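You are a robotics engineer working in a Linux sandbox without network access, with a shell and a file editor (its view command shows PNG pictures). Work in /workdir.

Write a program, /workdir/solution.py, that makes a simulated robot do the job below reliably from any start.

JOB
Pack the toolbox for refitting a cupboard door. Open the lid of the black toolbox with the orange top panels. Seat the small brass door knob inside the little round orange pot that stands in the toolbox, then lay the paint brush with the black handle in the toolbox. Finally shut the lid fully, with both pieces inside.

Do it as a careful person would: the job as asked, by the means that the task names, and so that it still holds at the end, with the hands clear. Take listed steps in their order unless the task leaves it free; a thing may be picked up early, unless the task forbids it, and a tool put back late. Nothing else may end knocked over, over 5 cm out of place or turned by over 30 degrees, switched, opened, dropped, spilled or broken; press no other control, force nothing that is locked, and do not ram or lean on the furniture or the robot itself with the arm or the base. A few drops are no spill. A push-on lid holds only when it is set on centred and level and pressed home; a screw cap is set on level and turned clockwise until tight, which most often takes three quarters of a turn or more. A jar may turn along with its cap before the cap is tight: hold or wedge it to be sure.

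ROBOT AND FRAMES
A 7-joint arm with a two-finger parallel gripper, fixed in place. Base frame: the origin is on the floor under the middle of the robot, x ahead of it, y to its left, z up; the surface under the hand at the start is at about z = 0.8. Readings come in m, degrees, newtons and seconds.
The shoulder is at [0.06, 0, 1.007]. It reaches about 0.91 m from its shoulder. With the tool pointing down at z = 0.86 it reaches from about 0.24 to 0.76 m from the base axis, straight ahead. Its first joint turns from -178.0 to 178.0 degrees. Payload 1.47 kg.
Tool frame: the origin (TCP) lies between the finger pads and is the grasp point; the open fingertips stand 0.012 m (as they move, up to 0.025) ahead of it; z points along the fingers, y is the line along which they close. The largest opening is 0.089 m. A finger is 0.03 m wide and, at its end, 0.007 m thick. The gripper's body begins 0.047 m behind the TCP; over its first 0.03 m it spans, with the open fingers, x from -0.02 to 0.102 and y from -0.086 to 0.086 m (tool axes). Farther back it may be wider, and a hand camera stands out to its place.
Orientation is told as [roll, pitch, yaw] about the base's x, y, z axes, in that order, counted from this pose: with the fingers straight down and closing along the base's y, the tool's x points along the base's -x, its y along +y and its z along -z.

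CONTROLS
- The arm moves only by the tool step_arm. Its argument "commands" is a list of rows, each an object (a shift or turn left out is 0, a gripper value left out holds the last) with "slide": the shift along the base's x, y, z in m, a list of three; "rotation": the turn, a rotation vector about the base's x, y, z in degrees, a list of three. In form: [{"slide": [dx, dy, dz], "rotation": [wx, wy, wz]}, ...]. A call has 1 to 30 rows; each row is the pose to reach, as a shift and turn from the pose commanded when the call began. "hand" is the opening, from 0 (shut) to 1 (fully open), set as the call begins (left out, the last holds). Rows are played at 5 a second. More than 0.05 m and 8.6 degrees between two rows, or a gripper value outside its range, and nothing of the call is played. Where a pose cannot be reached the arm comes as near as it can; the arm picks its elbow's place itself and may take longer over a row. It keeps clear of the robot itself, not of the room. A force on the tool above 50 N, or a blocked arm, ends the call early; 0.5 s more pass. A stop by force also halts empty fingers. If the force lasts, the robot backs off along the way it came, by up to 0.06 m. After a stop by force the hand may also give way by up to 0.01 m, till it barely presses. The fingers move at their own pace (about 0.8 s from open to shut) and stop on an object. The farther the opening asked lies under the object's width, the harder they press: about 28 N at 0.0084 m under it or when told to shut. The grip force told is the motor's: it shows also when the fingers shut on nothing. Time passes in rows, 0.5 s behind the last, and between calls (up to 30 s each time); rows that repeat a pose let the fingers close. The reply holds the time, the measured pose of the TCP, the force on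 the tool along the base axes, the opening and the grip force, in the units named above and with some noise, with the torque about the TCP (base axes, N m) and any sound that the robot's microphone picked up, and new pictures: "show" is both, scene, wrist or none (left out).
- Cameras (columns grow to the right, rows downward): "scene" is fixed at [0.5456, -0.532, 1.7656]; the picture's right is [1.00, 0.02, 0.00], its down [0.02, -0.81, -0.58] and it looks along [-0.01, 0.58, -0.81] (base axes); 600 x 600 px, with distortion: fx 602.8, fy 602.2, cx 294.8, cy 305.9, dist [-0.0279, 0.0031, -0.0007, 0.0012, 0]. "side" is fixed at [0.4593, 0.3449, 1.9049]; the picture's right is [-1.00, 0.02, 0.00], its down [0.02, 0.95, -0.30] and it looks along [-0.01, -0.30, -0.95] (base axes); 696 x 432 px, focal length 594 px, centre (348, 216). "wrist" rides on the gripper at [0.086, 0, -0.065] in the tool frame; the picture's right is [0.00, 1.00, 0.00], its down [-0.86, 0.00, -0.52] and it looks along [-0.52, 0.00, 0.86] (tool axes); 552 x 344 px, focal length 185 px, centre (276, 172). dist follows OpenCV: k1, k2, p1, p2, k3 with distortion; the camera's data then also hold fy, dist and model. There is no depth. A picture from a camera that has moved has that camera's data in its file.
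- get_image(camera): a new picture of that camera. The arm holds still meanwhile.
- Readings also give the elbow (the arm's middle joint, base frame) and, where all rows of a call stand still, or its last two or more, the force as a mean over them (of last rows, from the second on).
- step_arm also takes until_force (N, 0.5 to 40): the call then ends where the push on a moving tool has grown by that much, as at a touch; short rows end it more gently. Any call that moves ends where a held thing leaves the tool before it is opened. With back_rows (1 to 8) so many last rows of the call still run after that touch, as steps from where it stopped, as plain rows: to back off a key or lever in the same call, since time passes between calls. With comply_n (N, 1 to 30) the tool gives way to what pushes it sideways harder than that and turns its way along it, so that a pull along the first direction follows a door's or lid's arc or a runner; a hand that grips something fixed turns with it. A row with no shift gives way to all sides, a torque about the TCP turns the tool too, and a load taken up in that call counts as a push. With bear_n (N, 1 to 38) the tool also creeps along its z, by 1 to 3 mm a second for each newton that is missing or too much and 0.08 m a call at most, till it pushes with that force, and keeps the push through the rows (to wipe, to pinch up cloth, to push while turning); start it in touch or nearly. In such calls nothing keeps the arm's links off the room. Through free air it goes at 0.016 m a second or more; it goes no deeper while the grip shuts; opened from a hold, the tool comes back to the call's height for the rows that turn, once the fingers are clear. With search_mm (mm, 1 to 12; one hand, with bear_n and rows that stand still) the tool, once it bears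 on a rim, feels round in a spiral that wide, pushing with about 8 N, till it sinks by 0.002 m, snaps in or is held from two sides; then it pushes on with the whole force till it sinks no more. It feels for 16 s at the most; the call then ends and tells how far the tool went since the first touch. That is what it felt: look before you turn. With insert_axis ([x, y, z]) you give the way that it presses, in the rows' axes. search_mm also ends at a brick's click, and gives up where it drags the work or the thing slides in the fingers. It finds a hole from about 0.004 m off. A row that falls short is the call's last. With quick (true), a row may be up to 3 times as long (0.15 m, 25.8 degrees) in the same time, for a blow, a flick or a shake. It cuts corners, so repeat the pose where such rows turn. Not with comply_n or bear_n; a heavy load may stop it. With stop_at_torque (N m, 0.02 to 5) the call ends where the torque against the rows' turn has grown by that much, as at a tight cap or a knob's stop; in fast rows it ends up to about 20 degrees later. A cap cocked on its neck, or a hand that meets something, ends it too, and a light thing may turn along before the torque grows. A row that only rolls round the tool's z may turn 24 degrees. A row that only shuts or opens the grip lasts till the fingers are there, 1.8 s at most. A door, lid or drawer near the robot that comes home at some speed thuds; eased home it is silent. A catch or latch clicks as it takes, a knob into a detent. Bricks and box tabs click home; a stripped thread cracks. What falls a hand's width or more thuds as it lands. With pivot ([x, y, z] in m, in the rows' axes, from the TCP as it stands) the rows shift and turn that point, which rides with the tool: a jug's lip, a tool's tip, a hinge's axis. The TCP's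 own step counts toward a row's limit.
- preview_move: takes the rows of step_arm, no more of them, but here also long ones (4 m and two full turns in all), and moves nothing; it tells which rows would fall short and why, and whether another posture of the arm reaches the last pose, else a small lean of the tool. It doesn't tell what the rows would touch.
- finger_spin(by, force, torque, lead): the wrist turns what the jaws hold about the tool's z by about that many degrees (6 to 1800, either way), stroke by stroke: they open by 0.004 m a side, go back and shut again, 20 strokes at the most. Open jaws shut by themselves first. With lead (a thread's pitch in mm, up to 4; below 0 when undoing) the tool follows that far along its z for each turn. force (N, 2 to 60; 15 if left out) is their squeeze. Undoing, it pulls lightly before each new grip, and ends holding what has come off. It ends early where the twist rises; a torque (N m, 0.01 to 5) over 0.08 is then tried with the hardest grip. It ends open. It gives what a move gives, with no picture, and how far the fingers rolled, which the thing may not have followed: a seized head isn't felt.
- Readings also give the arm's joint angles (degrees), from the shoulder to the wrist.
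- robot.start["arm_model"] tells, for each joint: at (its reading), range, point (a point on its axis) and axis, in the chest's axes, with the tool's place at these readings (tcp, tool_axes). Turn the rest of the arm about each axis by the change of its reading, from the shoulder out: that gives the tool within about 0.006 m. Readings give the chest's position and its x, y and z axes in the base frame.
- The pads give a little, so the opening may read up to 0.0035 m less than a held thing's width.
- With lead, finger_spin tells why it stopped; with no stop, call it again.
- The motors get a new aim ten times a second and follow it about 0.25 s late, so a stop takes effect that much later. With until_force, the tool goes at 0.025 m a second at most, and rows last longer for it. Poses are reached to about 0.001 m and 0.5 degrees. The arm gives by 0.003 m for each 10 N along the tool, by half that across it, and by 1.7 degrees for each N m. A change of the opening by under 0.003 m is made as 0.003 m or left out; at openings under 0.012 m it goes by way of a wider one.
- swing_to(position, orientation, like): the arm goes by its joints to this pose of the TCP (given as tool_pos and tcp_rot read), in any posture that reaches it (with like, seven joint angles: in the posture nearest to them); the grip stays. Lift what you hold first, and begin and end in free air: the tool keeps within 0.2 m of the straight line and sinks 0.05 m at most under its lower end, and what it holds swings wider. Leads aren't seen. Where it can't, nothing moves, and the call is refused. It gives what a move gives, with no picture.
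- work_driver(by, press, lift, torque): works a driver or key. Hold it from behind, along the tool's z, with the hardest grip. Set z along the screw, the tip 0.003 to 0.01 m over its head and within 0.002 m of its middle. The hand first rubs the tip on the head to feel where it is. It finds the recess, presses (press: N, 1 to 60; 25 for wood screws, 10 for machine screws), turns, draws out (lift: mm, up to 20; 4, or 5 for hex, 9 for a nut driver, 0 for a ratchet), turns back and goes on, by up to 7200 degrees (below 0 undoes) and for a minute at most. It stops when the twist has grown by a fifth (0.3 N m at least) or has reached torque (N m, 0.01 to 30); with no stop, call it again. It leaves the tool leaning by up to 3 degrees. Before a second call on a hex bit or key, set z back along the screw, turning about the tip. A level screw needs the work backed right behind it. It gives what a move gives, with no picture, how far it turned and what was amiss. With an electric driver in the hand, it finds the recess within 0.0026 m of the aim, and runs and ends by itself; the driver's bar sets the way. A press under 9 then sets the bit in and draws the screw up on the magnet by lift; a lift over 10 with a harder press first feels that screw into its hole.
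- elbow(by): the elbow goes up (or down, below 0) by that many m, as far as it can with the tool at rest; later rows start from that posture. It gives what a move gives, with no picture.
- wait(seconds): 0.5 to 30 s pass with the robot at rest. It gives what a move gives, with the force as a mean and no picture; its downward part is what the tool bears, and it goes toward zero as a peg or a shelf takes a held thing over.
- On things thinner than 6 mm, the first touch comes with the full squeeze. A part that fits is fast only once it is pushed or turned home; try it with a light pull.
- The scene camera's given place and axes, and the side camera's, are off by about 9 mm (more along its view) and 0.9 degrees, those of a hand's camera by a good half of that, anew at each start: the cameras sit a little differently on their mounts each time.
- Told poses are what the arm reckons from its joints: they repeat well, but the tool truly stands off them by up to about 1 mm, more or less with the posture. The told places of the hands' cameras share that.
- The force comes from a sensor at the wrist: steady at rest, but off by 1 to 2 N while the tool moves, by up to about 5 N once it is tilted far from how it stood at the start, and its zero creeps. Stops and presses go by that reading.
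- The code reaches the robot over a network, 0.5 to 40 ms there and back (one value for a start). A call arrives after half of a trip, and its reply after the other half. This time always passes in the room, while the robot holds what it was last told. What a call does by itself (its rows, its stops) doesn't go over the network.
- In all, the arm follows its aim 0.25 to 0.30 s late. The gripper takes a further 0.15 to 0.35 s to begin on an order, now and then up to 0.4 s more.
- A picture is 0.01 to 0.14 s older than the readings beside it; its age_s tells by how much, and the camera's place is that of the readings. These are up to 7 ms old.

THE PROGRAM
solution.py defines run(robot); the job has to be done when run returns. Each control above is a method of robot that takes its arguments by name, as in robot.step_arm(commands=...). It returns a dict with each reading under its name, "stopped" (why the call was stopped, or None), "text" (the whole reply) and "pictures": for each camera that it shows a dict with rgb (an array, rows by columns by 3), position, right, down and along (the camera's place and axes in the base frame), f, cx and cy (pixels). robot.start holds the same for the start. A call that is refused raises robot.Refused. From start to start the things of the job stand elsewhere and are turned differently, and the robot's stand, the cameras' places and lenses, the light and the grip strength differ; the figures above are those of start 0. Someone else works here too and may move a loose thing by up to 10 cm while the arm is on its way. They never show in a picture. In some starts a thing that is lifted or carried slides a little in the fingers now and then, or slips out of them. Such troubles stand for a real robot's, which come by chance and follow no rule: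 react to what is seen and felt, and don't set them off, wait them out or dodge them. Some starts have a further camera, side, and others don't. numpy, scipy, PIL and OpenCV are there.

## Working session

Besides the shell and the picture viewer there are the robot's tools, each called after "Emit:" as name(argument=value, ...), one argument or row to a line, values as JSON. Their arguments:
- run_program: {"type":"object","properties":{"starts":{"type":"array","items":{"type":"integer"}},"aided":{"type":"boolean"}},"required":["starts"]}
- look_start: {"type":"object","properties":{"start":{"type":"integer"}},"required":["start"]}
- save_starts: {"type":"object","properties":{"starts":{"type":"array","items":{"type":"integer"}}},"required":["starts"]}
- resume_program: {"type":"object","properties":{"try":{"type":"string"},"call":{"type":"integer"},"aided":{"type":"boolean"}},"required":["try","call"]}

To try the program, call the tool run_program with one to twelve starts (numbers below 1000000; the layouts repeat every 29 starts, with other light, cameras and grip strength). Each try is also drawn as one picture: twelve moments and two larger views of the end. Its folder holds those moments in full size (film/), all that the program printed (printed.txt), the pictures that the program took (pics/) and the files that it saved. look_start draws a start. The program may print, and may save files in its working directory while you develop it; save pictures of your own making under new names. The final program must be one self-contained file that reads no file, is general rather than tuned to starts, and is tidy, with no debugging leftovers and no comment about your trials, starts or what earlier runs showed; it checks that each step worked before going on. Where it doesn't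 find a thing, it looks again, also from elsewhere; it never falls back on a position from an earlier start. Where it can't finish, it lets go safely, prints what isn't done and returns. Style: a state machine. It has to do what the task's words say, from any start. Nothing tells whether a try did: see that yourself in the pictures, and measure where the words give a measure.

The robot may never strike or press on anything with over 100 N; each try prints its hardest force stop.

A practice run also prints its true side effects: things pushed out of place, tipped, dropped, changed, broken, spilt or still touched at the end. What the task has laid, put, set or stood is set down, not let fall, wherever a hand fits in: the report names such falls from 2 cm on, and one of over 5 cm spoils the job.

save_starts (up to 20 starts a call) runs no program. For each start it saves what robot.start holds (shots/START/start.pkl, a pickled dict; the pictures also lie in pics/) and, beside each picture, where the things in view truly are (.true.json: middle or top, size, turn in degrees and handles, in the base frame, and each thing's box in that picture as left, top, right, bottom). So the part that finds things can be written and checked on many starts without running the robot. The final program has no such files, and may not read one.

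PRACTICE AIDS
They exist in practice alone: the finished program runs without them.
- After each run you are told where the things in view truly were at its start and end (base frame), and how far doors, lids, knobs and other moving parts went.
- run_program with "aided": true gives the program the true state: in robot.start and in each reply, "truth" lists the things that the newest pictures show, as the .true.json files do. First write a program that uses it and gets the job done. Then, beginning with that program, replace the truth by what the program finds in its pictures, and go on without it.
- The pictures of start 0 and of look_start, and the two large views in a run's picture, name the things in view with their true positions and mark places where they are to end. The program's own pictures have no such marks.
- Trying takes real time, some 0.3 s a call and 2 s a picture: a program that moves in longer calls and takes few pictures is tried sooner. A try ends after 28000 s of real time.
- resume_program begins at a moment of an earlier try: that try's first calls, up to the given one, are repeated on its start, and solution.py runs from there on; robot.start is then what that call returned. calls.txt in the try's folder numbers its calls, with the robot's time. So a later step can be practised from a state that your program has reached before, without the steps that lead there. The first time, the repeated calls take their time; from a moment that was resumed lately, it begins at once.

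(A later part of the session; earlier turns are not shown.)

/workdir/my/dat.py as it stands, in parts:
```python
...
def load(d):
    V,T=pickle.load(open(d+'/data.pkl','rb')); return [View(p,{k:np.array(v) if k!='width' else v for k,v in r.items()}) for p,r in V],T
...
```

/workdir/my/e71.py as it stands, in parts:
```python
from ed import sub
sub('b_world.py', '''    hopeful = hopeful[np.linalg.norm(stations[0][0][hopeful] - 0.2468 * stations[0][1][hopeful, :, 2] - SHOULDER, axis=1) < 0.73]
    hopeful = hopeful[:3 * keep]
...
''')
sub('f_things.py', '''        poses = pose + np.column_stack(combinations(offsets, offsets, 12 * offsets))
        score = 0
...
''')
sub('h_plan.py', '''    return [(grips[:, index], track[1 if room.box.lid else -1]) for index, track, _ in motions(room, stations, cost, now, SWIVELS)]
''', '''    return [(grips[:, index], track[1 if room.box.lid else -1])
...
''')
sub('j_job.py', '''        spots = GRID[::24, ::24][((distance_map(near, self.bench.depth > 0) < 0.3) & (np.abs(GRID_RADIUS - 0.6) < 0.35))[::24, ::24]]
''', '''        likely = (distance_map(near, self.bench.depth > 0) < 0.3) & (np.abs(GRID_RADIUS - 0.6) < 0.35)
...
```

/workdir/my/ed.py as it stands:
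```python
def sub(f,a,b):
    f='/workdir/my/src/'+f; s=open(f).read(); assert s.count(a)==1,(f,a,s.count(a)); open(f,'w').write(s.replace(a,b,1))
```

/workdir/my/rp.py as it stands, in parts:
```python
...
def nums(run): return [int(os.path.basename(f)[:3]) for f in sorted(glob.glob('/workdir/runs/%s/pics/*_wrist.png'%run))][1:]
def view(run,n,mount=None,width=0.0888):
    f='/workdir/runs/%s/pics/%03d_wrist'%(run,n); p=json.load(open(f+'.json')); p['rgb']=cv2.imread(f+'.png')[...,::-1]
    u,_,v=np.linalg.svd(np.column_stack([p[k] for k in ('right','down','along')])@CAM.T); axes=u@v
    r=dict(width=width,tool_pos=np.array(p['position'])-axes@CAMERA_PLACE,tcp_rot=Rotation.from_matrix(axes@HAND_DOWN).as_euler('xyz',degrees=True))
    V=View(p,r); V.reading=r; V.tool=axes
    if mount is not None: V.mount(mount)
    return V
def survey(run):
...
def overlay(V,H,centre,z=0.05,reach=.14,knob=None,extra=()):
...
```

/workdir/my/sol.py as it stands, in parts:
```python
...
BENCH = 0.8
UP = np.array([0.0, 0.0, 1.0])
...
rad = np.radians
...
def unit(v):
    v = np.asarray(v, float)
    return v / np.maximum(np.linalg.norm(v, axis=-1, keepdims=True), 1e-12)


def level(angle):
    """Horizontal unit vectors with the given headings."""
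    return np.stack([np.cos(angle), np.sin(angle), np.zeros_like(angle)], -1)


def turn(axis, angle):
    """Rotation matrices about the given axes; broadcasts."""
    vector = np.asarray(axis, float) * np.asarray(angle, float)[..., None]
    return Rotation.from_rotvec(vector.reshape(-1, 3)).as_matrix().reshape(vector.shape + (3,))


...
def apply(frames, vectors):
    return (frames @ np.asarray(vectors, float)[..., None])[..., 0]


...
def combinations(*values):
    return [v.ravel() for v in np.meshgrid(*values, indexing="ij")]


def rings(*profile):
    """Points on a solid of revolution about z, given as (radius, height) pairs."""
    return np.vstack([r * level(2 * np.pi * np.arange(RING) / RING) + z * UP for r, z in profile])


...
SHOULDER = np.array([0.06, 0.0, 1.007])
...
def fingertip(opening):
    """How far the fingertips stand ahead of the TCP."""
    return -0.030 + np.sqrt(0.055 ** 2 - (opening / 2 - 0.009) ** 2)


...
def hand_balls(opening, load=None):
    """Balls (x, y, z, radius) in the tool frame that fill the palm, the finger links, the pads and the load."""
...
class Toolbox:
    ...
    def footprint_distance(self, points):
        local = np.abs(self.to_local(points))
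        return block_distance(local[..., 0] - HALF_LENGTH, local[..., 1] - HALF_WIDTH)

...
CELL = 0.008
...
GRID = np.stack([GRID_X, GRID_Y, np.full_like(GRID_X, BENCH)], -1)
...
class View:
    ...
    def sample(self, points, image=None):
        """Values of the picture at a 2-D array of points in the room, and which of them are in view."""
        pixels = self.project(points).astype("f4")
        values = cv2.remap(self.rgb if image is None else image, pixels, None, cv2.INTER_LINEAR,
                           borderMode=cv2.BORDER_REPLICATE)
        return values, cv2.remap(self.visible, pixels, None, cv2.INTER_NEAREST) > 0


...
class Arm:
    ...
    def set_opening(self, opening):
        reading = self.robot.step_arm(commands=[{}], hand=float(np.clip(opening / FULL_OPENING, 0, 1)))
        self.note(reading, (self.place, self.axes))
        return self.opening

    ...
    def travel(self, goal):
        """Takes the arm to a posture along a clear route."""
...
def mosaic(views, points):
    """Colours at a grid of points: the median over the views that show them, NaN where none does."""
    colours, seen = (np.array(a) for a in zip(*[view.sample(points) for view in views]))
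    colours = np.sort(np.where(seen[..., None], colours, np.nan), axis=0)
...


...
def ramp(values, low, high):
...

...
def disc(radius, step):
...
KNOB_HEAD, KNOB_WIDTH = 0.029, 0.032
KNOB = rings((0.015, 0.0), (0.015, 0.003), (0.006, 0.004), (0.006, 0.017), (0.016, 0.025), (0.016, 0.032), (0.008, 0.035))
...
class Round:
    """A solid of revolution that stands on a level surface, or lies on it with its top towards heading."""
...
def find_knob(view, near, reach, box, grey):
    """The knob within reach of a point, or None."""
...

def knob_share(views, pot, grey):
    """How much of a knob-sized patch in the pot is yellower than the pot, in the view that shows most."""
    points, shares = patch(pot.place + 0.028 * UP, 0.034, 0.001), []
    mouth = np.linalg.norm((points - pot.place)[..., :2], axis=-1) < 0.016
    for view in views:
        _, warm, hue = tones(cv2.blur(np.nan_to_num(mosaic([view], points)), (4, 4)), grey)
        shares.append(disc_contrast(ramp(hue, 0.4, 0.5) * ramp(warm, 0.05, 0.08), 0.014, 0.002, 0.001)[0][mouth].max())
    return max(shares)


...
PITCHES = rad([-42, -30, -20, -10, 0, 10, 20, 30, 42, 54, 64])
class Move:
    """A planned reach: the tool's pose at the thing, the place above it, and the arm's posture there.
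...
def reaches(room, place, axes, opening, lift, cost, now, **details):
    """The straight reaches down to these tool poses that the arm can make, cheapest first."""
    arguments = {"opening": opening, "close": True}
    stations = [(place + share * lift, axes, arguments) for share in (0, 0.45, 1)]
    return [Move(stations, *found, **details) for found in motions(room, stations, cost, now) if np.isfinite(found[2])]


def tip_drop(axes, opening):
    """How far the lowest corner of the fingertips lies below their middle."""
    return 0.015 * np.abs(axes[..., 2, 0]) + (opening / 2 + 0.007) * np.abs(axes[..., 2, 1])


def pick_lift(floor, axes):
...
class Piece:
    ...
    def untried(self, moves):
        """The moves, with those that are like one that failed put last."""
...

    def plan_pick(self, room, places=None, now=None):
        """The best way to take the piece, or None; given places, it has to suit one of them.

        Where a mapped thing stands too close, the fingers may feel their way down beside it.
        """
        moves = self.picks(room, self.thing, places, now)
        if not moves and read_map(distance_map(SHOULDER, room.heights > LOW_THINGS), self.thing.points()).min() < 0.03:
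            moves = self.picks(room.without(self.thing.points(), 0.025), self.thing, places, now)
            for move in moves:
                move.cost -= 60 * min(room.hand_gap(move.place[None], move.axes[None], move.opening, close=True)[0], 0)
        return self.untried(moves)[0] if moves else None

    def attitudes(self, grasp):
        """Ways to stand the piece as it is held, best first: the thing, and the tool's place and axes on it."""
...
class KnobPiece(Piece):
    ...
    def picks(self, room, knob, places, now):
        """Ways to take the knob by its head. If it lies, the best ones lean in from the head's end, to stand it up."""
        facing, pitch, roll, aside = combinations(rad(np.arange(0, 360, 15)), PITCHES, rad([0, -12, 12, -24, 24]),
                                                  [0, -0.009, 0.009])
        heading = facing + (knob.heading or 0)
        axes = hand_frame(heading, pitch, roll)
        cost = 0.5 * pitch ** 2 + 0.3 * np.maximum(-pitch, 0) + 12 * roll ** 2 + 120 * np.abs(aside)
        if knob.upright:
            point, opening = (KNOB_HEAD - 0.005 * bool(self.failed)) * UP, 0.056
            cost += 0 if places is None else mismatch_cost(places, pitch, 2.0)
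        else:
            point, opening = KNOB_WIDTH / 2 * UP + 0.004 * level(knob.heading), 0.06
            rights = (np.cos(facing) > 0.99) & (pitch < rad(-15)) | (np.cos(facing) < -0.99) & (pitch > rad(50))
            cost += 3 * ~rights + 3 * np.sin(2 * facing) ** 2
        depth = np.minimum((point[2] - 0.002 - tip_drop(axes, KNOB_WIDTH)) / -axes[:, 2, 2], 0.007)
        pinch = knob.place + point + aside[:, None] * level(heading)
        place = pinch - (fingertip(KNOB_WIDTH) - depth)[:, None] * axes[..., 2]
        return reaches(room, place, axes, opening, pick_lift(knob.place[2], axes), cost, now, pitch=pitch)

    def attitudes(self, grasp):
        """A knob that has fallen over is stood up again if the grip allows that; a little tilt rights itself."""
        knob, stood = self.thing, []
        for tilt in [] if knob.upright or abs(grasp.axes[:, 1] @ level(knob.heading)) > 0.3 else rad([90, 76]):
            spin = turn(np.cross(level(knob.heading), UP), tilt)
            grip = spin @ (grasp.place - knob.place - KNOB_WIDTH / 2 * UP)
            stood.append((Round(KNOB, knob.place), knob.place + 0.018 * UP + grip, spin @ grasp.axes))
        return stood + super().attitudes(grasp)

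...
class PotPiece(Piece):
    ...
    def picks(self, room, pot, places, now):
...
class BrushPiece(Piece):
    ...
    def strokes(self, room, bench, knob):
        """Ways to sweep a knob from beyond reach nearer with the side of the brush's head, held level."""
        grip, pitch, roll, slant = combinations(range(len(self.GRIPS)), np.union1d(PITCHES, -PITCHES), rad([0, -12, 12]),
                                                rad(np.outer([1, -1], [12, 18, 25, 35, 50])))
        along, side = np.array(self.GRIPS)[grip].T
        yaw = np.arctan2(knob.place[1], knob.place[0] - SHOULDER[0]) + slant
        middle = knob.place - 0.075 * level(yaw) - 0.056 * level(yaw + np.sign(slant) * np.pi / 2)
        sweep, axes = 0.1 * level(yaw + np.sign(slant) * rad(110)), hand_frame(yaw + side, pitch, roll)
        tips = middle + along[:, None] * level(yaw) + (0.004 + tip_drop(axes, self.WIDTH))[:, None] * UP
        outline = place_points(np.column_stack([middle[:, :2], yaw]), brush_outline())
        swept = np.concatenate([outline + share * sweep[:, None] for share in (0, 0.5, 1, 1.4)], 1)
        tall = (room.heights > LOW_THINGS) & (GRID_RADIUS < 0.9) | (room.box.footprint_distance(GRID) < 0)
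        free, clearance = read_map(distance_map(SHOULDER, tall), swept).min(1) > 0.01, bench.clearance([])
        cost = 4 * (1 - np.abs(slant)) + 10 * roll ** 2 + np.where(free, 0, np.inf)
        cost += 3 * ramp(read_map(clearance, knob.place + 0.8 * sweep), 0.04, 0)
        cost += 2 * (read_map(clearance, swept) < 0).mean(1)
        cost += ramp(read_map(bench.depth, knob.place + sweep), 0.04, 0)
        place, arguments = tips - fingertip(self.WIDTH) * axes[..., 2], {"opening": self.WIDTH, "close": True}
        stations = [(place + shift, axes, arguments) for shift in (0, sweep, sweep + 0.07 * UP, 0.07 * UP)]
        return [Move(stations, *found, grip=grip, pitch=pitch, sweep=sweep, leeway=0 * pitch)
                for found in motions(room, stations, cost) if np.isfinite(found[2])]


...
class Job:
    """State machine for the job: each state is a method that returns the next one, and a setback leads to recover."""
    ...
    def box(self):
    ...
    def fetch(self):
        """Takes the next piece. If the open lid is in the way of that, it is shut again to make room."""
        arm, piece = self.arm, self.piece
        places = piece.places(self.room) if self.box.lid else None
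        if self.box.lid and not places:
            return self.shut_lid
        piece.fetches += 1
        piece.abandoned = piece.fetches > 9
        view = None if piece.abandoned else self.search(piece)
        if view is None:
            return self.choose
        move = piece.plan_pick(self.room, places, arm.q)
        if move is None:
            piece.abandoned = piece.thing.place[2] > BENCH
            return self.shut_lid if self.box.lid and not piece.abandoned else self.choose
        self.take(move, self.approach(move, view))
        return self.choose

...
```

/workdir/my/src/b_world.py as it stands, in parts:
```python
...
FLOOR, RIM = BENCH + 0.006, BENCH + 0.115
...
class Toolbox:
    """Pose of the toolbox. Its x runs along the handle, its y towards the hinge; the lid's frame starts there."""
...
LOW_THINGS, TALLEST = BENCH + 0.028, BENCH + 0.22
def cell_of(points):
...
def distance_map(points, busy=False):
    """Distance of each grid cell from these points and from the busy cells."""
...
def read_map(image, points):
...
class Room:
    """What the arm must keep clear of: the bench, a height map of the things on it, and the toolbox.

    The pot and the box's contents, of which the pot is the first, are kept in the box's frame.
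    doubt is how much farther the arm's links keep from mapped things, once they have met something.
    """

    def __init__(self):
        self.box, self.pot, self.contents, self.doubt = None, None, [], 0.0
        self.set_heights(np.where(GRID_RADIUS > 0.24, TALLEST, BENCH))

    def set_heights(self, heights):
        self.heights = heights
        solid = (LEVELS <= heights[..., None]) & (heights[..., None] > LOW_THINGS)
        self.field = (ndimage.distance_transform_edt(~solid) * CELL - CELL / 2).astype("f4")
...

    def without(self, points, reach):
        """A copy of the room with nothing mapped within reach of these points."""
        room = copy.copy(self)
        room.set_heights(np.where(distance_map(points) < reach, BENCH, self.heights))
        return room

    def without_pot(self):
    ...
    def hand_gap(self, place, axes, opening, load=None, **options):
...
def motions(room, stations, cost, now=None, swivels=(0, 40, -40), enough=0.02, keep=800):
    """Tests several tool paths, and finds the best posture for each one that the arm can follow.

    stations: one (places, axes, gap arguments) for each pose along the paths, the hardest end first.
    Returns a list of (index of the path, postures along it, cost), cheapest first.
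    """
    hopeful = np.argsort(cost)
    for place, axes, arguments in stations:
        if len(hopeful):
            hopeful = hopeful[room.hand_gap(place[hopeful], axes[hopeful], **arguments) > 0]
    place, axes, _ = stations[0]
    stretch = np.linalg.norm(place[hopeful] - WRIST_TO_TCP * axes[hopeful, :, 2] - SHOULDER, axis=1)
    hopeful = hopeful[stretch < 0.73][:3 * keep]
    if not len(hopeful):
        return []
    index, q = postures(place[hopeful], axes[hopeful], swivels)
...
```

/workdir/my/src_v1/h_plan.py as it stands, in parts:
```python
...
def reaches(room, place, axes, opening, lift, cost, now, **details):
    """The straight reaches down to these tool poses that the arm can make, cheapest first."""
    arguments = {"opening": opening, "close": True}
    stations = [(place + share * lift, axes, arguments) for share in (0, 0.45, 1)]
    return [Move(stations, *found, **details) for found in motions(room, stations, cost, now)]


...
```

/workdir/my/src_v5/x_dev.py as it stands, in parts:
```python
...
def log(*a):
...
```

View /workdir/my/v.png

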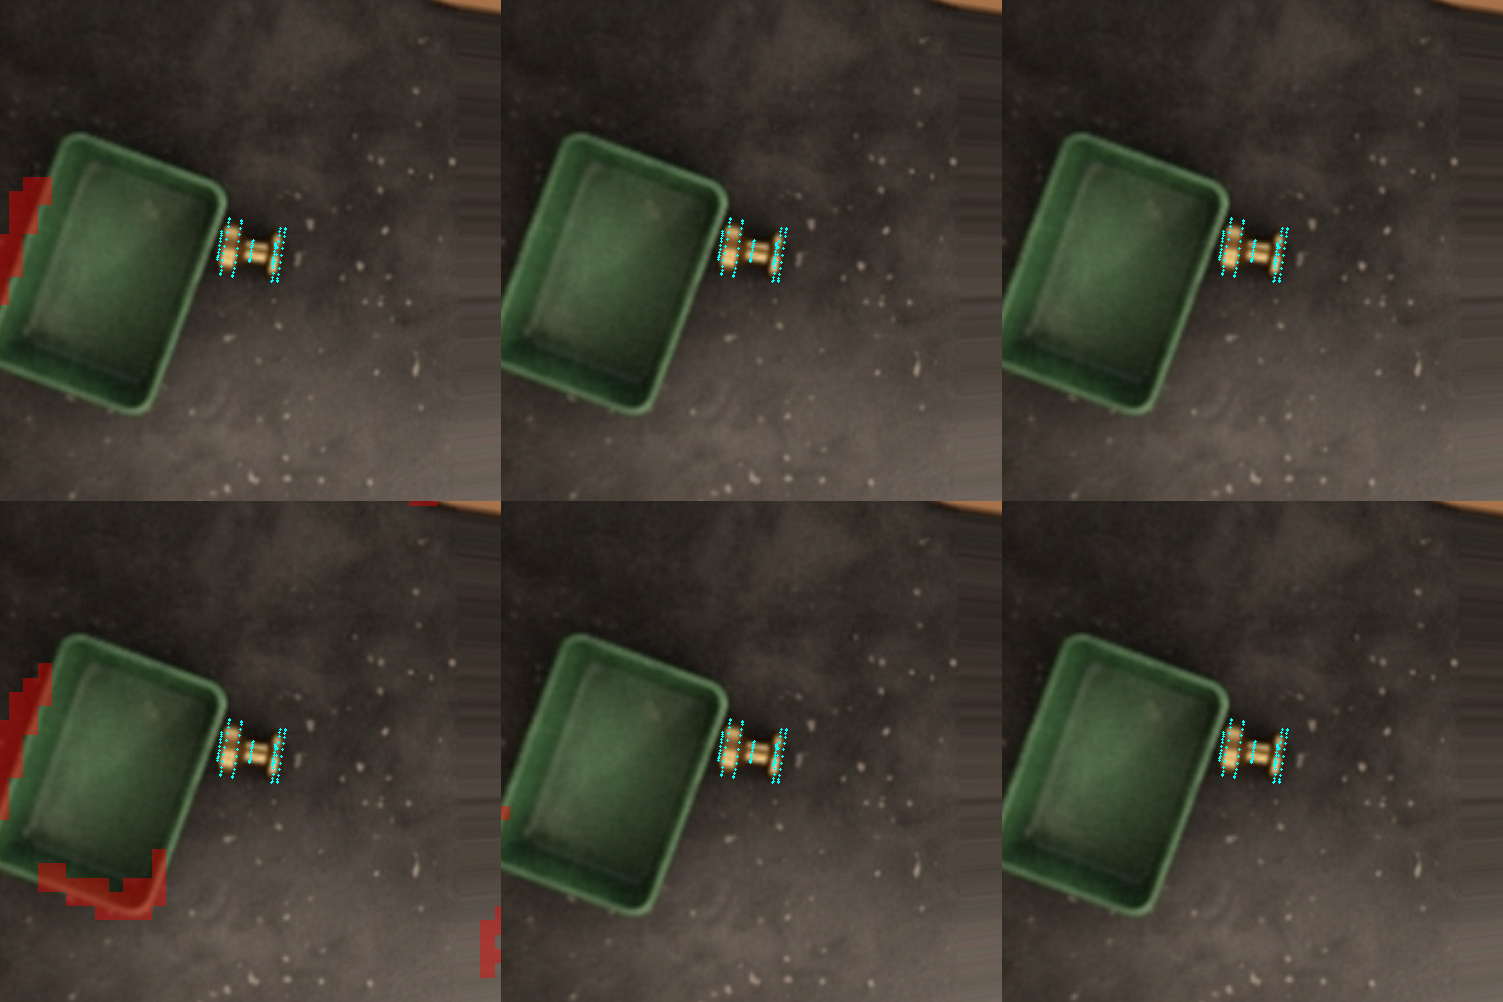

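```bash
cd /workdir/my; cat > t72.py <<'EOF'
from rp import *
from multiprocessing import Pool
def one(run):
    S=survey(run); out=[run,'survey knob %s'%S['knob'].place]; near=S['knob'].place
    for n in nums(run)[21:]:
        V=view(run,n,S['mount'],.056); 
        hit=V.place+V.axes[:,2]*(V.place[2]-.82)/-V.axes[2,2]
        if V.axes[2,2]>-.5 or np.linalg.norm((hit-near)[:2])>.2: continue
        k=find_knob(V,near,.15,Toolbox(9,9,0),S['grey'])
        out.append('  %d cam %s knob %s %s'%(n,V.place,k and k.place,k and k.heading))
    return '\n'.join(out)
with Pool(2) as P:
    for r in P.map(one,['033_start409','033_start411','034_start418','034_start420']): print(r)
EOF
python t72.py
```

```text
033_start409
survey knob [ 0.441 -0.714  0.8  ]
  84 cam [ 0.399 -0.652  1.088] knob [ 0.437 -0.718  0.8  ] None
  87 cam [ 0.447 -0.726  1.029] knob [ 0.438 -0.717  0.8  ] None
  102 cam [ 0.397 -0.655  1.088] knob [ 0.432 -0.776  0.8  ] None
  104 cam [ 0.391 -0.714  1.088] knob [ 0.433 -0.778  0.8  ] None
  109 cam [ 0.394 -0.746  1.023] knob [ 0.431 -0.781  0.8  ] None
033_start411
survey knob [0.285 0.303 0.8  ]
  111 cam [0.285 0.307 1.093] knob [0.282 0.298 0.8  ] None
  115 cam [0.326 0.258 1.01 ] knob [0.283 0.299 0.8  ] None
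  130 cam [0.283 0.302 1.094] knob [0.358 0.344 0.8  ] None
  132 cam [0.357 0.347 1.093] knob [0.359 0.343 0.8  ] None
  135 cam [0.362 0.283 1.004] knob [0.359 0.345 0.8  ] None
034_start418
survey knob [0.405 0.162 0.8  ]
  109 cam [0.407 0.162 1.104] knob [0.405 0.159 0.8  ] None
  112 cam [0.438 0.105 1.019] knob [0.405 0.16  0.8  ] None
  128 cam [0.405 0.159 1.105] knob [0.459 0.179 0.8  ] None
  130 cam [0.46  0.18  1.104] knob [0.459 0.179 0.8  ] None
  133 cam [0.428 0.122 1.014] knob [0.459 0.181 0.8  ] None
034_start420
survey knob [ 0.621 -0.633  0.8  ]
  82 cam [ 0.585 -0.58   1.089] knob [ 0.617 -0.633  0.8  ] None
  86 cam [ 0.609 -0.623  1.035] knob [ 0.618 -0.631  0.8  ] None
  101 cam [ 0.557 -0.602  1.091] knob [ 0.629 -0.58   0.8  ] None
  103 cam [ 0.569 -0.549  1.091] knob [ 0.63 -0.58  0.8 ] None
  106 cam [ 0.643 -0.596  1.027] knob [ 0.63 -0.58  0.8 ] None
```

```bash
cd /workdir/my; cat > t73.py <<'EOF'
from rp import *
from multiprocessing import Pool
def tint(view,grey):
    c=np.log(cv2.GaussianBlur(view.rgb,(0,0),1)+8)-np.log(grey+8)
    return np.linalg.norm(c-c.mean(-1,keepdims=True),axis=-1)
def one(run):
    S=survey(run); best=(0,)
    for n in nums(run)[21:]:
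        V=view(run,n,S['mount']); c=V.rgb[40:200,150:400]; g=((c[...,1]>1.15*c[...,0])&(c[...,1]>1.15*c[...,2])).mean()
        if g>best[0] and V.axes[2,2]<-.8: best=(g,V)
    if not best[0]: return np.zeros((230,800,3),'u1')
    V=best[1]; t=tint(V,S['grey']); m=np.dstack([ramp(t,0,.3),ramp(t,.08,.14),ramp(t,.08,.14)])*255
    return np.hstack([V.rgb[:230,76:476,::-1],m[:230,76:476]]).astype('u1')
with Pool(2) as P: I=P.map(one,['034_start429','033_start408','033_start412','033_start413','033_start416','033_start417','034_start419','034_start424','034_start425','034_start421'])
cv2.imwrite('v.png',np.vstack([np.hstack(I[i:i+2]) for i in range(0,10,2)]))
EOF
python t73.py
```

```text
(no output)
```

View /workdir/my/v.png

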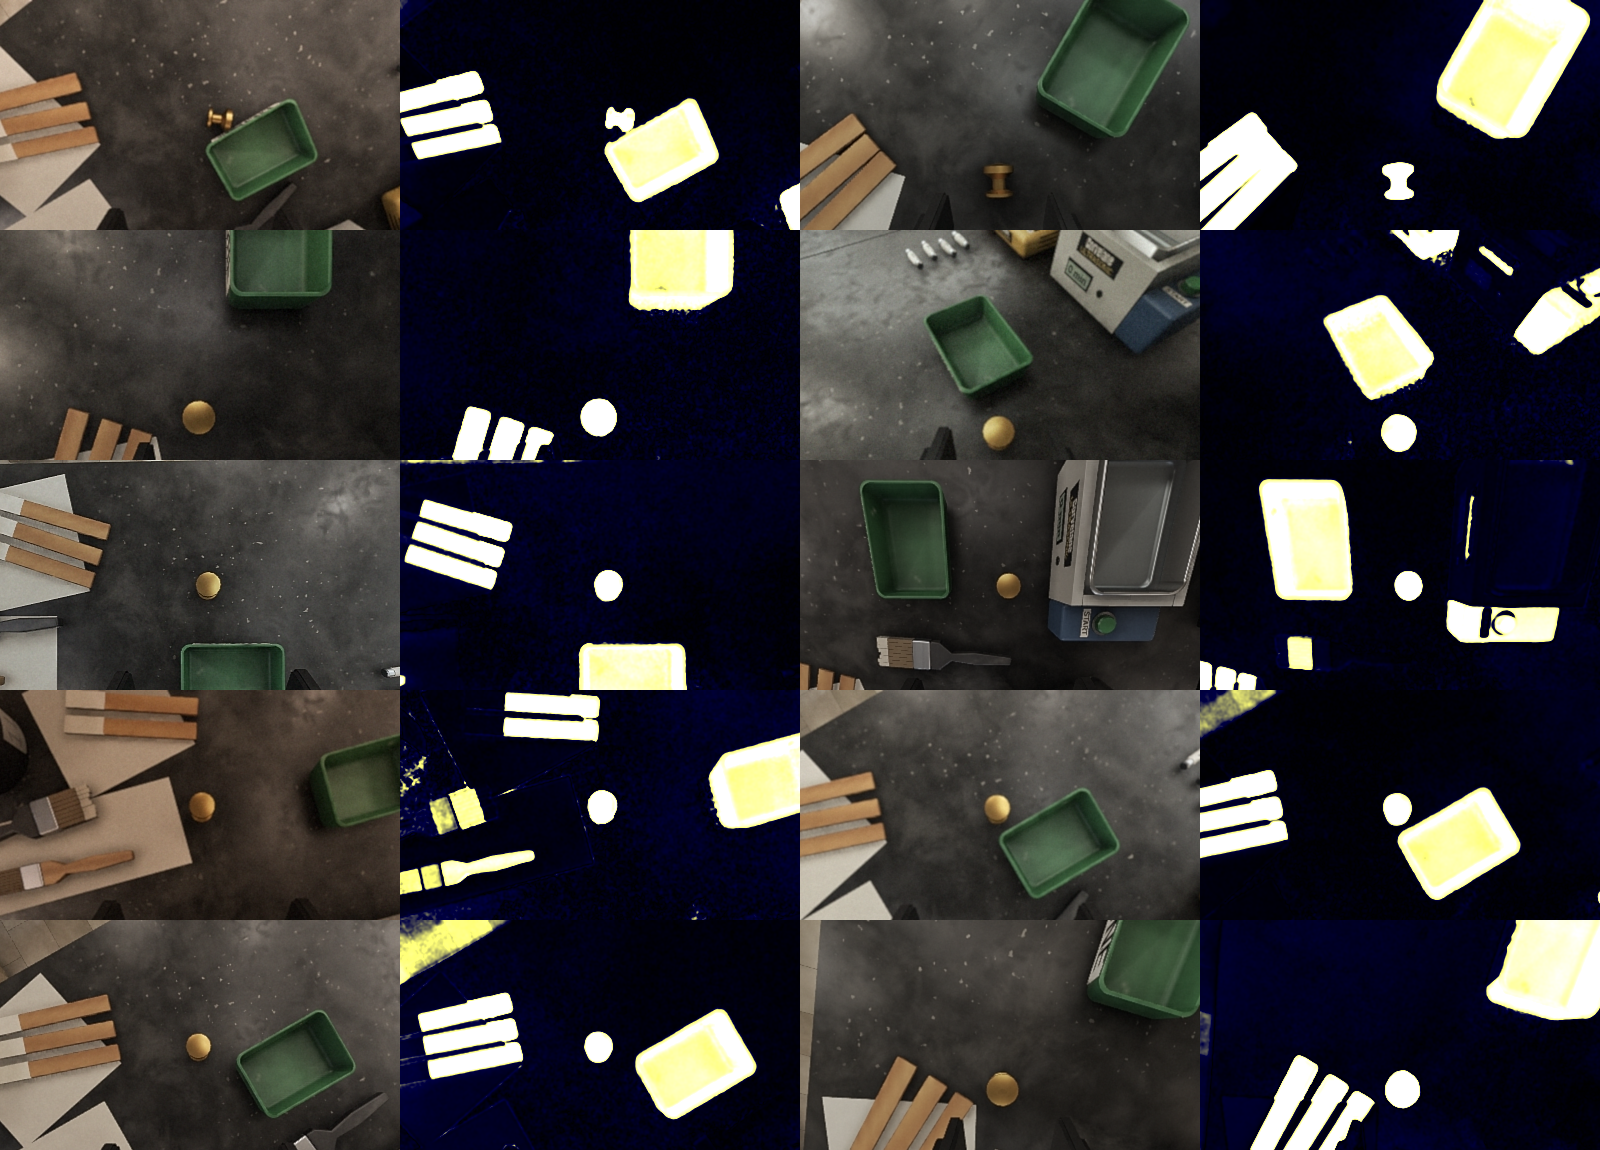

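```bash
cd /workdir/my; cp -r src src_v6; cp final.py final_v6.py
cat > e72.py <<'EOF'
from ed import sub
sub('b_world.py', '''    doubt is how much farther the arm's links keep from mapped things, once they have met something.
''', '''    doubt is how much farther the arm's links keep from mapped things, once they have met something.
    tolls are functions that put a cost on reaches which come close to something.
''')
sub('b_world.py', '''        self.box, self.pot, self.contents, self.doubt = None, None, [], 0.0
''', '''        self.box, self.pot, self.contents, self.doubt, self.tolls = None, None, [], 0.0, []
''')
sub('b_world.py', '''    def without(self, points, reach):
        """A copy of the room with nothing mapped within reach of these points."""
        room = copy.copy(self)
        room.set_heights(np.where(distance_map(points) < reach, BENCH, self.heights))
        return room
''', '''    def with_toll(self, toll):
        room = copy.copy(self)
        room.tolls = self.tolls + [toll]
        return room

    def softened(self, points, reach):
        """A copy of the room in which the hand may enter what is mapped within reach of these points, at a cost."""
        def toll(place, axes, opening, lift):
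            return -60 * np.minimum(self.hand_gap(place, axes, opening, close=True), 0)

        room = self.with_toll(toll)
        room.set_heights(np.where(distance_map(points) < reach, BENCH, self.heights))
        return room
''')
sub('f_things.py', '''def knob_share(views, pot, grey):''', '''def beyond_outline(view, knob, grey):
    """Soft mask of a view: the coloured things beside the knob or, if it lies within one, all that is around that."""
    colour = np.log((cv2.GaussianBlur(view.rgb, (0, 0), 1) + 8) / (grey + 8))
    coloured = (np.linalg.norm(colour - colour.mean(-1, keepdims=True), axis=-1) > 0.13).astype("f4")
    if view.sample(knob.place + rings((0.029, 0.016))[None], coloured)[0].mean() > 0.65:
        mask = 1 - cv2.erode(cv2.dilate(coloured, np.ones((5, 5), "u1")), disc(7, 1).astype("u1"))
    else:
        mask = coloured * cv2.erode(view.without(knob.points()).visible, np.ones((5, 5), "u1"))
    return cv2.GaussianBlur(mask, (0, 0), 2.5)


def knob_share(views, pot, grey):''')
sub('h_plan.py', '''    stations = [(place + share * lift, axes, arguments) for share in (0, 0.45, 1)]
    return [Move(''', '''    stations = [(place + share * lift, axes, arguments) for share in (0, 0.45, 1)]
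    cost = cost + sum(toll(place, axes, opening, lift) for toll in room.tolls)
    return [Move(''')
sub('h_plan.py', '''def tip_drop(axes, opening):''', '''def outline_toll(view, mask, heights):
    """A toll on reaches whose fingers, on their way down or as they shut, pass low over what is masked in a view."""
    tops = ndimage.grey_dilation(heights, 11) + 0.006

    def toll(place, axes, opening, lift):
        x, side, out, back = combinations([-0.015, 0, 0.015], [1, -1], [0, 0.5, 1], [0, 0.015, 0.03, 0.045])
        y = KNOB_WIDTH / 2 + 0.003 + out * ((opening - KNOB_WIDTH) / 2 + 0.004 + back / 4)
        points = place[:, None] + np.swapaxes(axes @ np.array([x, side * y, fingertip(opening) - back]), 1, 2)
        way_down = [points[:, back == 0] + rise * unit(lift)[..., None, :] for rise in (0.02, 0.04)]
        points = np.concatenate([points, *way_down], 1)
        over = view.sample(points, mask)[0] * (points[..., 2] < tops[cell_of(points)])
        return 10 * over.max(1) + 10 * over.mean(1)

    return toll


def tip_drop(axes, opening):''')
sub('h_plan.py', '''    def plan_pick(self, room, places=None, now=None):
        """The best way to take the piece, or None; given places, it has to suit one of them.

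        Where a mapped thing stands too close, the fingers may feel their way down beside it.
        """
        moves = self.picks(room, self.thing, places, now)
        if not moves and read_map(distance_map(SHOULDER, room.heights > LOW_THINGS), self.thing.points()).min() < 0.03:
            moves = self.picks(room.without(self.thing.points(), 0.025), self.thing, places, now)
            for move in moves:
                move.cost -= 60 * min(room.hand_gap(move.place[None], move.axes[None], move.opening, close=True)[0], 0)
        return self.untried(moves)[0] if moves else None
''', '''    def crowded(self, room, reach):
        return read_map(distance_map(SHOULDER, room.heights > LOW_THINGS), self.thing.points()).min() < reach

    def plan_pick(self, room, places=None, now=None):
        """The best way to take the piece, or None; given places, it has to suit one of them.

        Where a mapped thing stands too close, the fingers may feel their way down beside it.
        """
        moves = self.untried(self.picks(room, self.thing, places, now))
        if (not moves or room.tolls and moves[0].cost > 5) and self.crowded(room, 0.03):
            moves = self.untried(moves + self.picks(room.softened(self.thing.points(), 0.025), self.thing, places, now))
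        return moves[0] if moves else None
''')
sub('h_plan.py', '''        """Ways to take the knob by its head. If it lies, the best ones lean in from the head's end, to stand it up."""
        facing, pitch, roll, aside = combinations(rad(np.arange(0, 360, 15)), PITCHES, rad([0, -12, 12, -24, 24]),
                                                  [0, -0.009, 0.009])
''', '''        """Ways to take the knob by its head or, if it lies, by either end; leaning in from the head's end stands it up."""
        asides = [0.009] if knob.upright else [0.009, 0.014, 0.02, 0.026]
        facing, pitch, roll, aside = combinations(rad(np.arange(0, 360, 15)), PITCHES, rad([0, -12, 12, -24, 24]),
                                                  np.r_[0, asides, np.negative(asides)])
''')
sub('h_plan.py', '''        place = pinch - (fingertip(KNOB_WIDTH) - depth)[:, None] * axes[..., 2]
        return reaches(room, place, axes, opening, pick_lift(knob.place[2], axes), cost, now, pitch=pitch)
''', '''        place = pinch - (fingertip(KNOB_WIDTH) - depth)[:, None] * axes[..., 2]
        if not knob.upright:
            ends = (knob.place + point + np.outer([0.007, -0.02], level(knob.heading)) - place[:, None]) @ axes
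            on_pads = (np.abs(ends[..., 0]) < 0.0125) & (ends[..., 2] < fingertip(KNOB_WIDTH) - 0.002)
            cost[(np.abs(aside) > 0.01) & ~on_pads.any(1)] = np.inf
        return reaches(room, place, axes, opening, pick_lift(knob.place[2], axes), cost, now, pitch=pitch)
''')
sub('h_plan.py', '''            grip = spin @ (grasp.place - knob.place - KNOB_WIDTH / 2 * UP)
            stood.append((Round(KNOB, knob.place), knob.place + 0.018 * UP + grip, spin @ grasp.axes))
''', '''            grip, axes = 0.018 * UP + spin @ (grasp.place - knob.place - KNOB_WIDTH / 2 * UP), spin @ grasp.axes
            if grip[2] + fingertip(KNOB_WIDTH) * axes[2, 2] - tip_drop(axes, KNOB_WIDTH) > -0.004:
                stood.append((Round(KNOB, knob.place), knob.place + grip, axes))
''')
sub('b_world.py', '''    hopeful = np.argsort(cost)
''', '''    hopeful = np.argsort(cost)[:np.isfinite(cost).sum()]
''')
sub('h_plan.py', '''    return [Move(stations, *found, **details) for found in motions(room, stations, cost, now) if np.isfinite(found[2])]
''', '''    return [Move(stations, *found, **details) for found in motions(room, stations, cost, now)]
''')
sub('h_plan.py', '''                for found in motions(room, stations, cost) if np.isfinite(found[2])]
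''', '''                for found in motions(room, stations, cost)]
''')
sub('j_job.py', '''        move = piece.plan_pick(self.room, places, arm.q)
        if move is None:
            piece.abandoned = piece.thing.place[2] > BENCH
''', '''        room = self.room
        if piece is self.knob and piece.thing.place[2] < FLOOR and piece.crowded(room, 0.05):
            room = room.with_toll(outline_toll(view, beyond_outline(view, piece.thing, self.grey), room.heights))
        move = piece.plan_pick(room, places, arm.q)
        if move is None:
            piece.abandoned = piece.thing.place[2] > BENCH
''')
EOF
PYTHONPATH=. python e72.py && cat src/[a-w]_*.py > sol.py
cat > t74.py <<'EOF'
from rp import *
def job(S,box=None):
    class R: start={'joint angles':[-20,10,0,70,0,60,0],'width':.089,'tool_pos':[.4,0,1.2],'tcp_rot':[0,0,0]}
    J=Job(R); J.room.box,J.knob.thing,J.brush.thing,J.bench,J.grey=box or S['box'],S['knob'],S['brush'],S['bench'],S['grey']; J.room.set_heights(S['heights']); return J
def show(J,V,k):
    J.knob.thing=k; J.piece=J.knob; t=time.time(); mask=beyond_outline(V,k,J.grey); toll=outline_toll(V,mask,J.room.heights)
    m=J.knob.plan_pick(J.room.with_toll(toll),None,J.arm.q)
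    if m is None: print('none'); return overlay(V,J.room.heights*0,k.place,z=.04,knob=k,reach=.1)
    print('cost %.1f toll %.1f pitch %.0f roll %.0f'%(m.cost,toll(m.place[None],m.axes[None],m.opening,pick_lift(BENCH,m.axes[None]))[0],np.degrees(m.pitch),np.degrees(np.arcsin(m.axes[2,1]))),'%.1fs'%(time.time()-t), len(J.knob.attitudes(m)))
    B=hand_balls(m.opening)[-8:]
    return overlay(V,J.room.heights*0,k.place,z=.04,knob=k,reach=.1,extra=[(m.place+m.axes@b[:3],b[3]) for b in B])
if __name__=='__main__':
    run='034_start429'; S=survey(run); J=job(S); ims=[]
    for a in (143,164,185,204,223):
        V=view(run,a,S['mount']); ims.append(show(J,V,find_knob(V,S['knob'].place,.2,S['box'],S['grey'])))
    V=view(run,143,S['mount']); ims.append(show(J,V,Round(KNOB,[.765,-.23,.8],.5)))
    cv2.imwrite('v.png',np.vstack([np.hstack(ims[:3]),np.hstack(ims[3:])]))
EOF
python t74.py
```

```text
cost 2.1 toll 1.9 pitch 30 roll 0 0.1s 1
cost 10.3 toll 0.1 pitch 30 roll -12 0.5s 1
cost 4.4 toll 0.0 pitch -30 roll 12 0.1s 1
cost 6.4 toll 2.4 pitch -20 roll -12 0.5s 1
cost 4.1 toll 0.1 pitch -20 roll -12 0.1s 1
cost 16.9 toll 12.5 pitch 0 roll -12 0.5s 1
```

View /workdir/my/v.png

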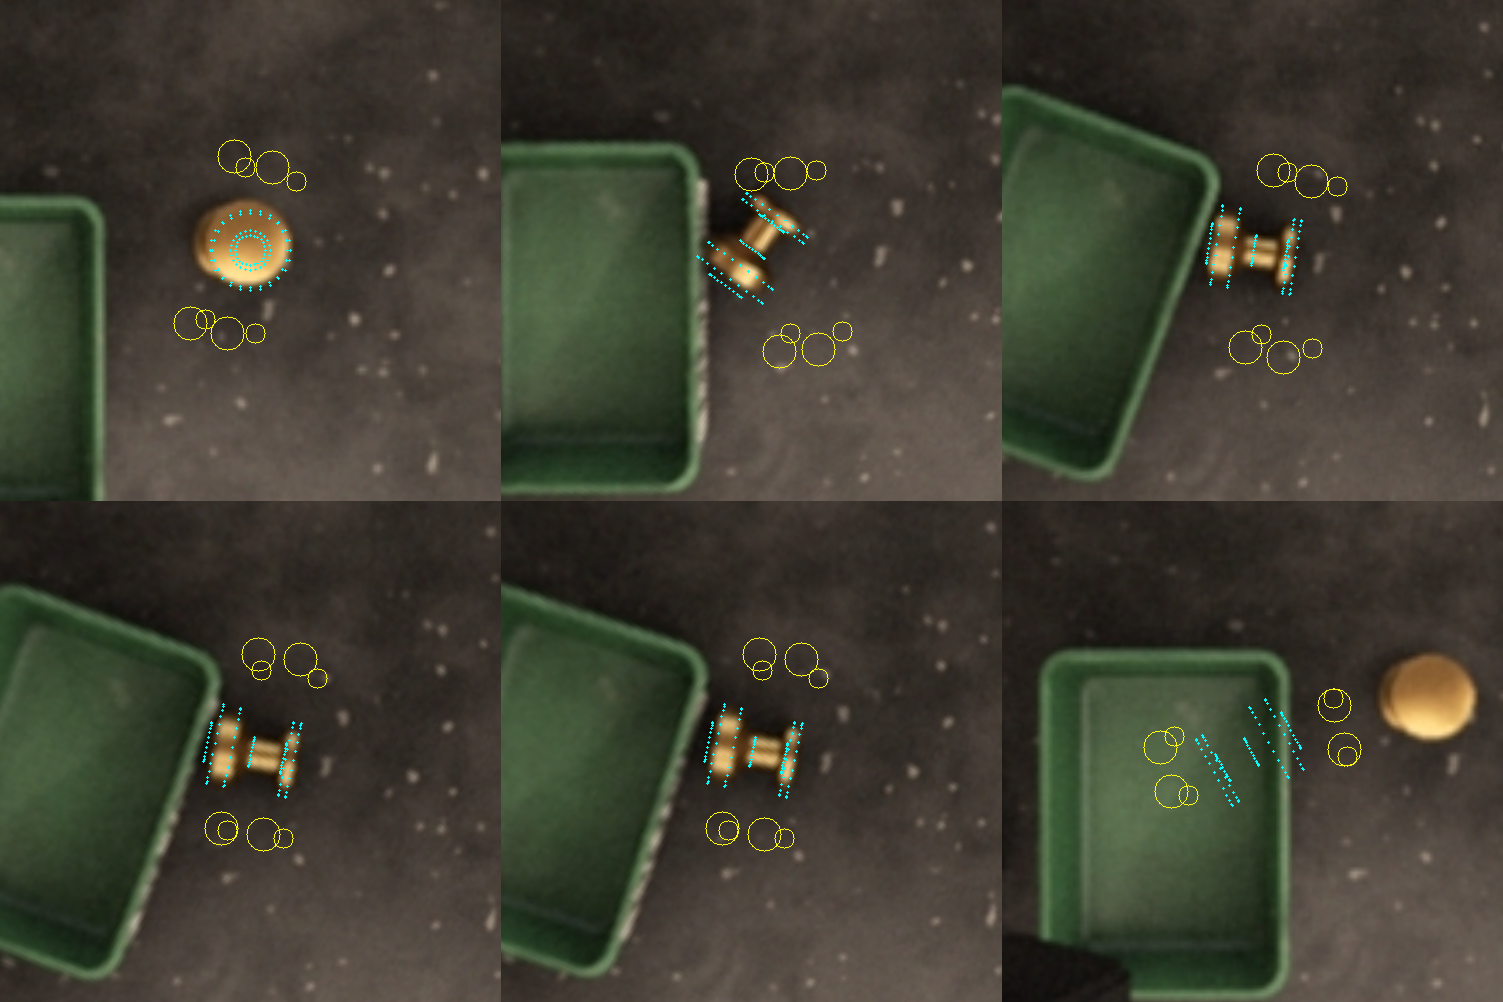

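```bash
cd /workdir/my; cat > e73.py <<'EOF'
from ed import sub
sub('f_things.py', '''cv2.erode(view.without(knob.points()).visible, np.ones((5, 5), "u1"))''', '''cv2.erode(view.without(knob.points()).visible, disc(4.5, 1).astype("u1"))''')
EOF
PYTHONPATH=. python e73.py && cat src/[a-w]_*.py > sol.py && python t74.py
cat > hook3.py <<'EOF'

DROPPED=[]; BIN=[]
_map=map_heights
def map_heights(views,box,knob,grey):
    c=np.nan_to_num(mosaic(views,GRID+0.04*UP)/grey); g=ndimage.binary_opening((c[...,1]>1.25*c[...,0])&(c[...,1]>1.15*c[...,2]),np.ones((3,3)))
    L,n=ndimage.label(g); P=GRID[L==1+np.argmax(np.bincount(L.ravel())[1:])]
    BIN[:]=[cv2.minAreaRect(P[:,:2].astype('f4'))]; log('BIN',BIN[0])
    return _map(views,box,knob,grey)
_check=Job.check_hold
def check_hold(self):
    _check(self)
    if self.piece is self.knob and self not in DROPPED and self.way_out is None:
        DROPPED.append(self); arm=self.arm; rng=np.random.default_rng(int(abs(arm.mount_error[3])*1e7))
        (cx,cy),(a,b),ang=BIN[0]; R=turn(UP,rad(ang)); inside=rng.random()<MODE
        for _ in range(30):
            side=rng.integers(4); half=np.array([a,b])/2+CELL/2; loc=rng.uniform(-1,1,2)*(half-0.03 if inside else half)
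            if not inside: loc[side%2]=(half[side%2]+0.019)*(1 if side<2 else -1)
            spot=np.array([cx,cy,BENCH])+R@np.r_[loc,0]
            axes=turn(UP,rad(np.arange(0,360,20)))@arm.axes@turn([0,1,0],rad(rng.choice([-25,-14,14,25])))
            place=spot+0.062*UP-apply(axes,self.grasp.load[0,:3])
            if np.hypot(spot[0]-.06,spot[1])>.84 or self.box.footprint_distance(spot)<.04 or read_map(self.bench.depth,spot[None])[0]<.05: continue
            M=reaches(self.room,place,axes,0.045,0.08*UP,np.zeros(len(axes)),arm.q)
            if M: break
        else: log('HOOK none'); return
        log('HOOK drop','inside' if inside else 'outside',spot); print('HOOK','inside' if inside else 'outside')
        arm.travel(M[0].posture); arm.move(M[0].place,M[0].axes,until_force=5); self.way_out=M[0].above; arm.set_opening(0.045); arm.move(M[0].above); arm.set_opening(0)
        _check(self)
Job.check_hold=check_hold
MODE=0.35
EOF
./mk.sh; cat hook3.py >> /workdir/solution.py; python -m py_compile /workdir/solution.py
```

```text
cost 0.2 toll 0.0 pitch 30 roll 0 0.1s 1
cost 10.3 toll 0.1 pitch 30 roll -12 0.4s 1
cost 4.4 toll 0.0 pitch -30 roll 12 0.1s 1
cost 6.2 toll 2.2 pitch -20 roll -12 0.4s 1
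cost 4.1 toll 0.1 pitch -20 roll -12 0.1s 1
cost 16.9 toll 12.5 pitch 0 roll -12 0.5s 1
```

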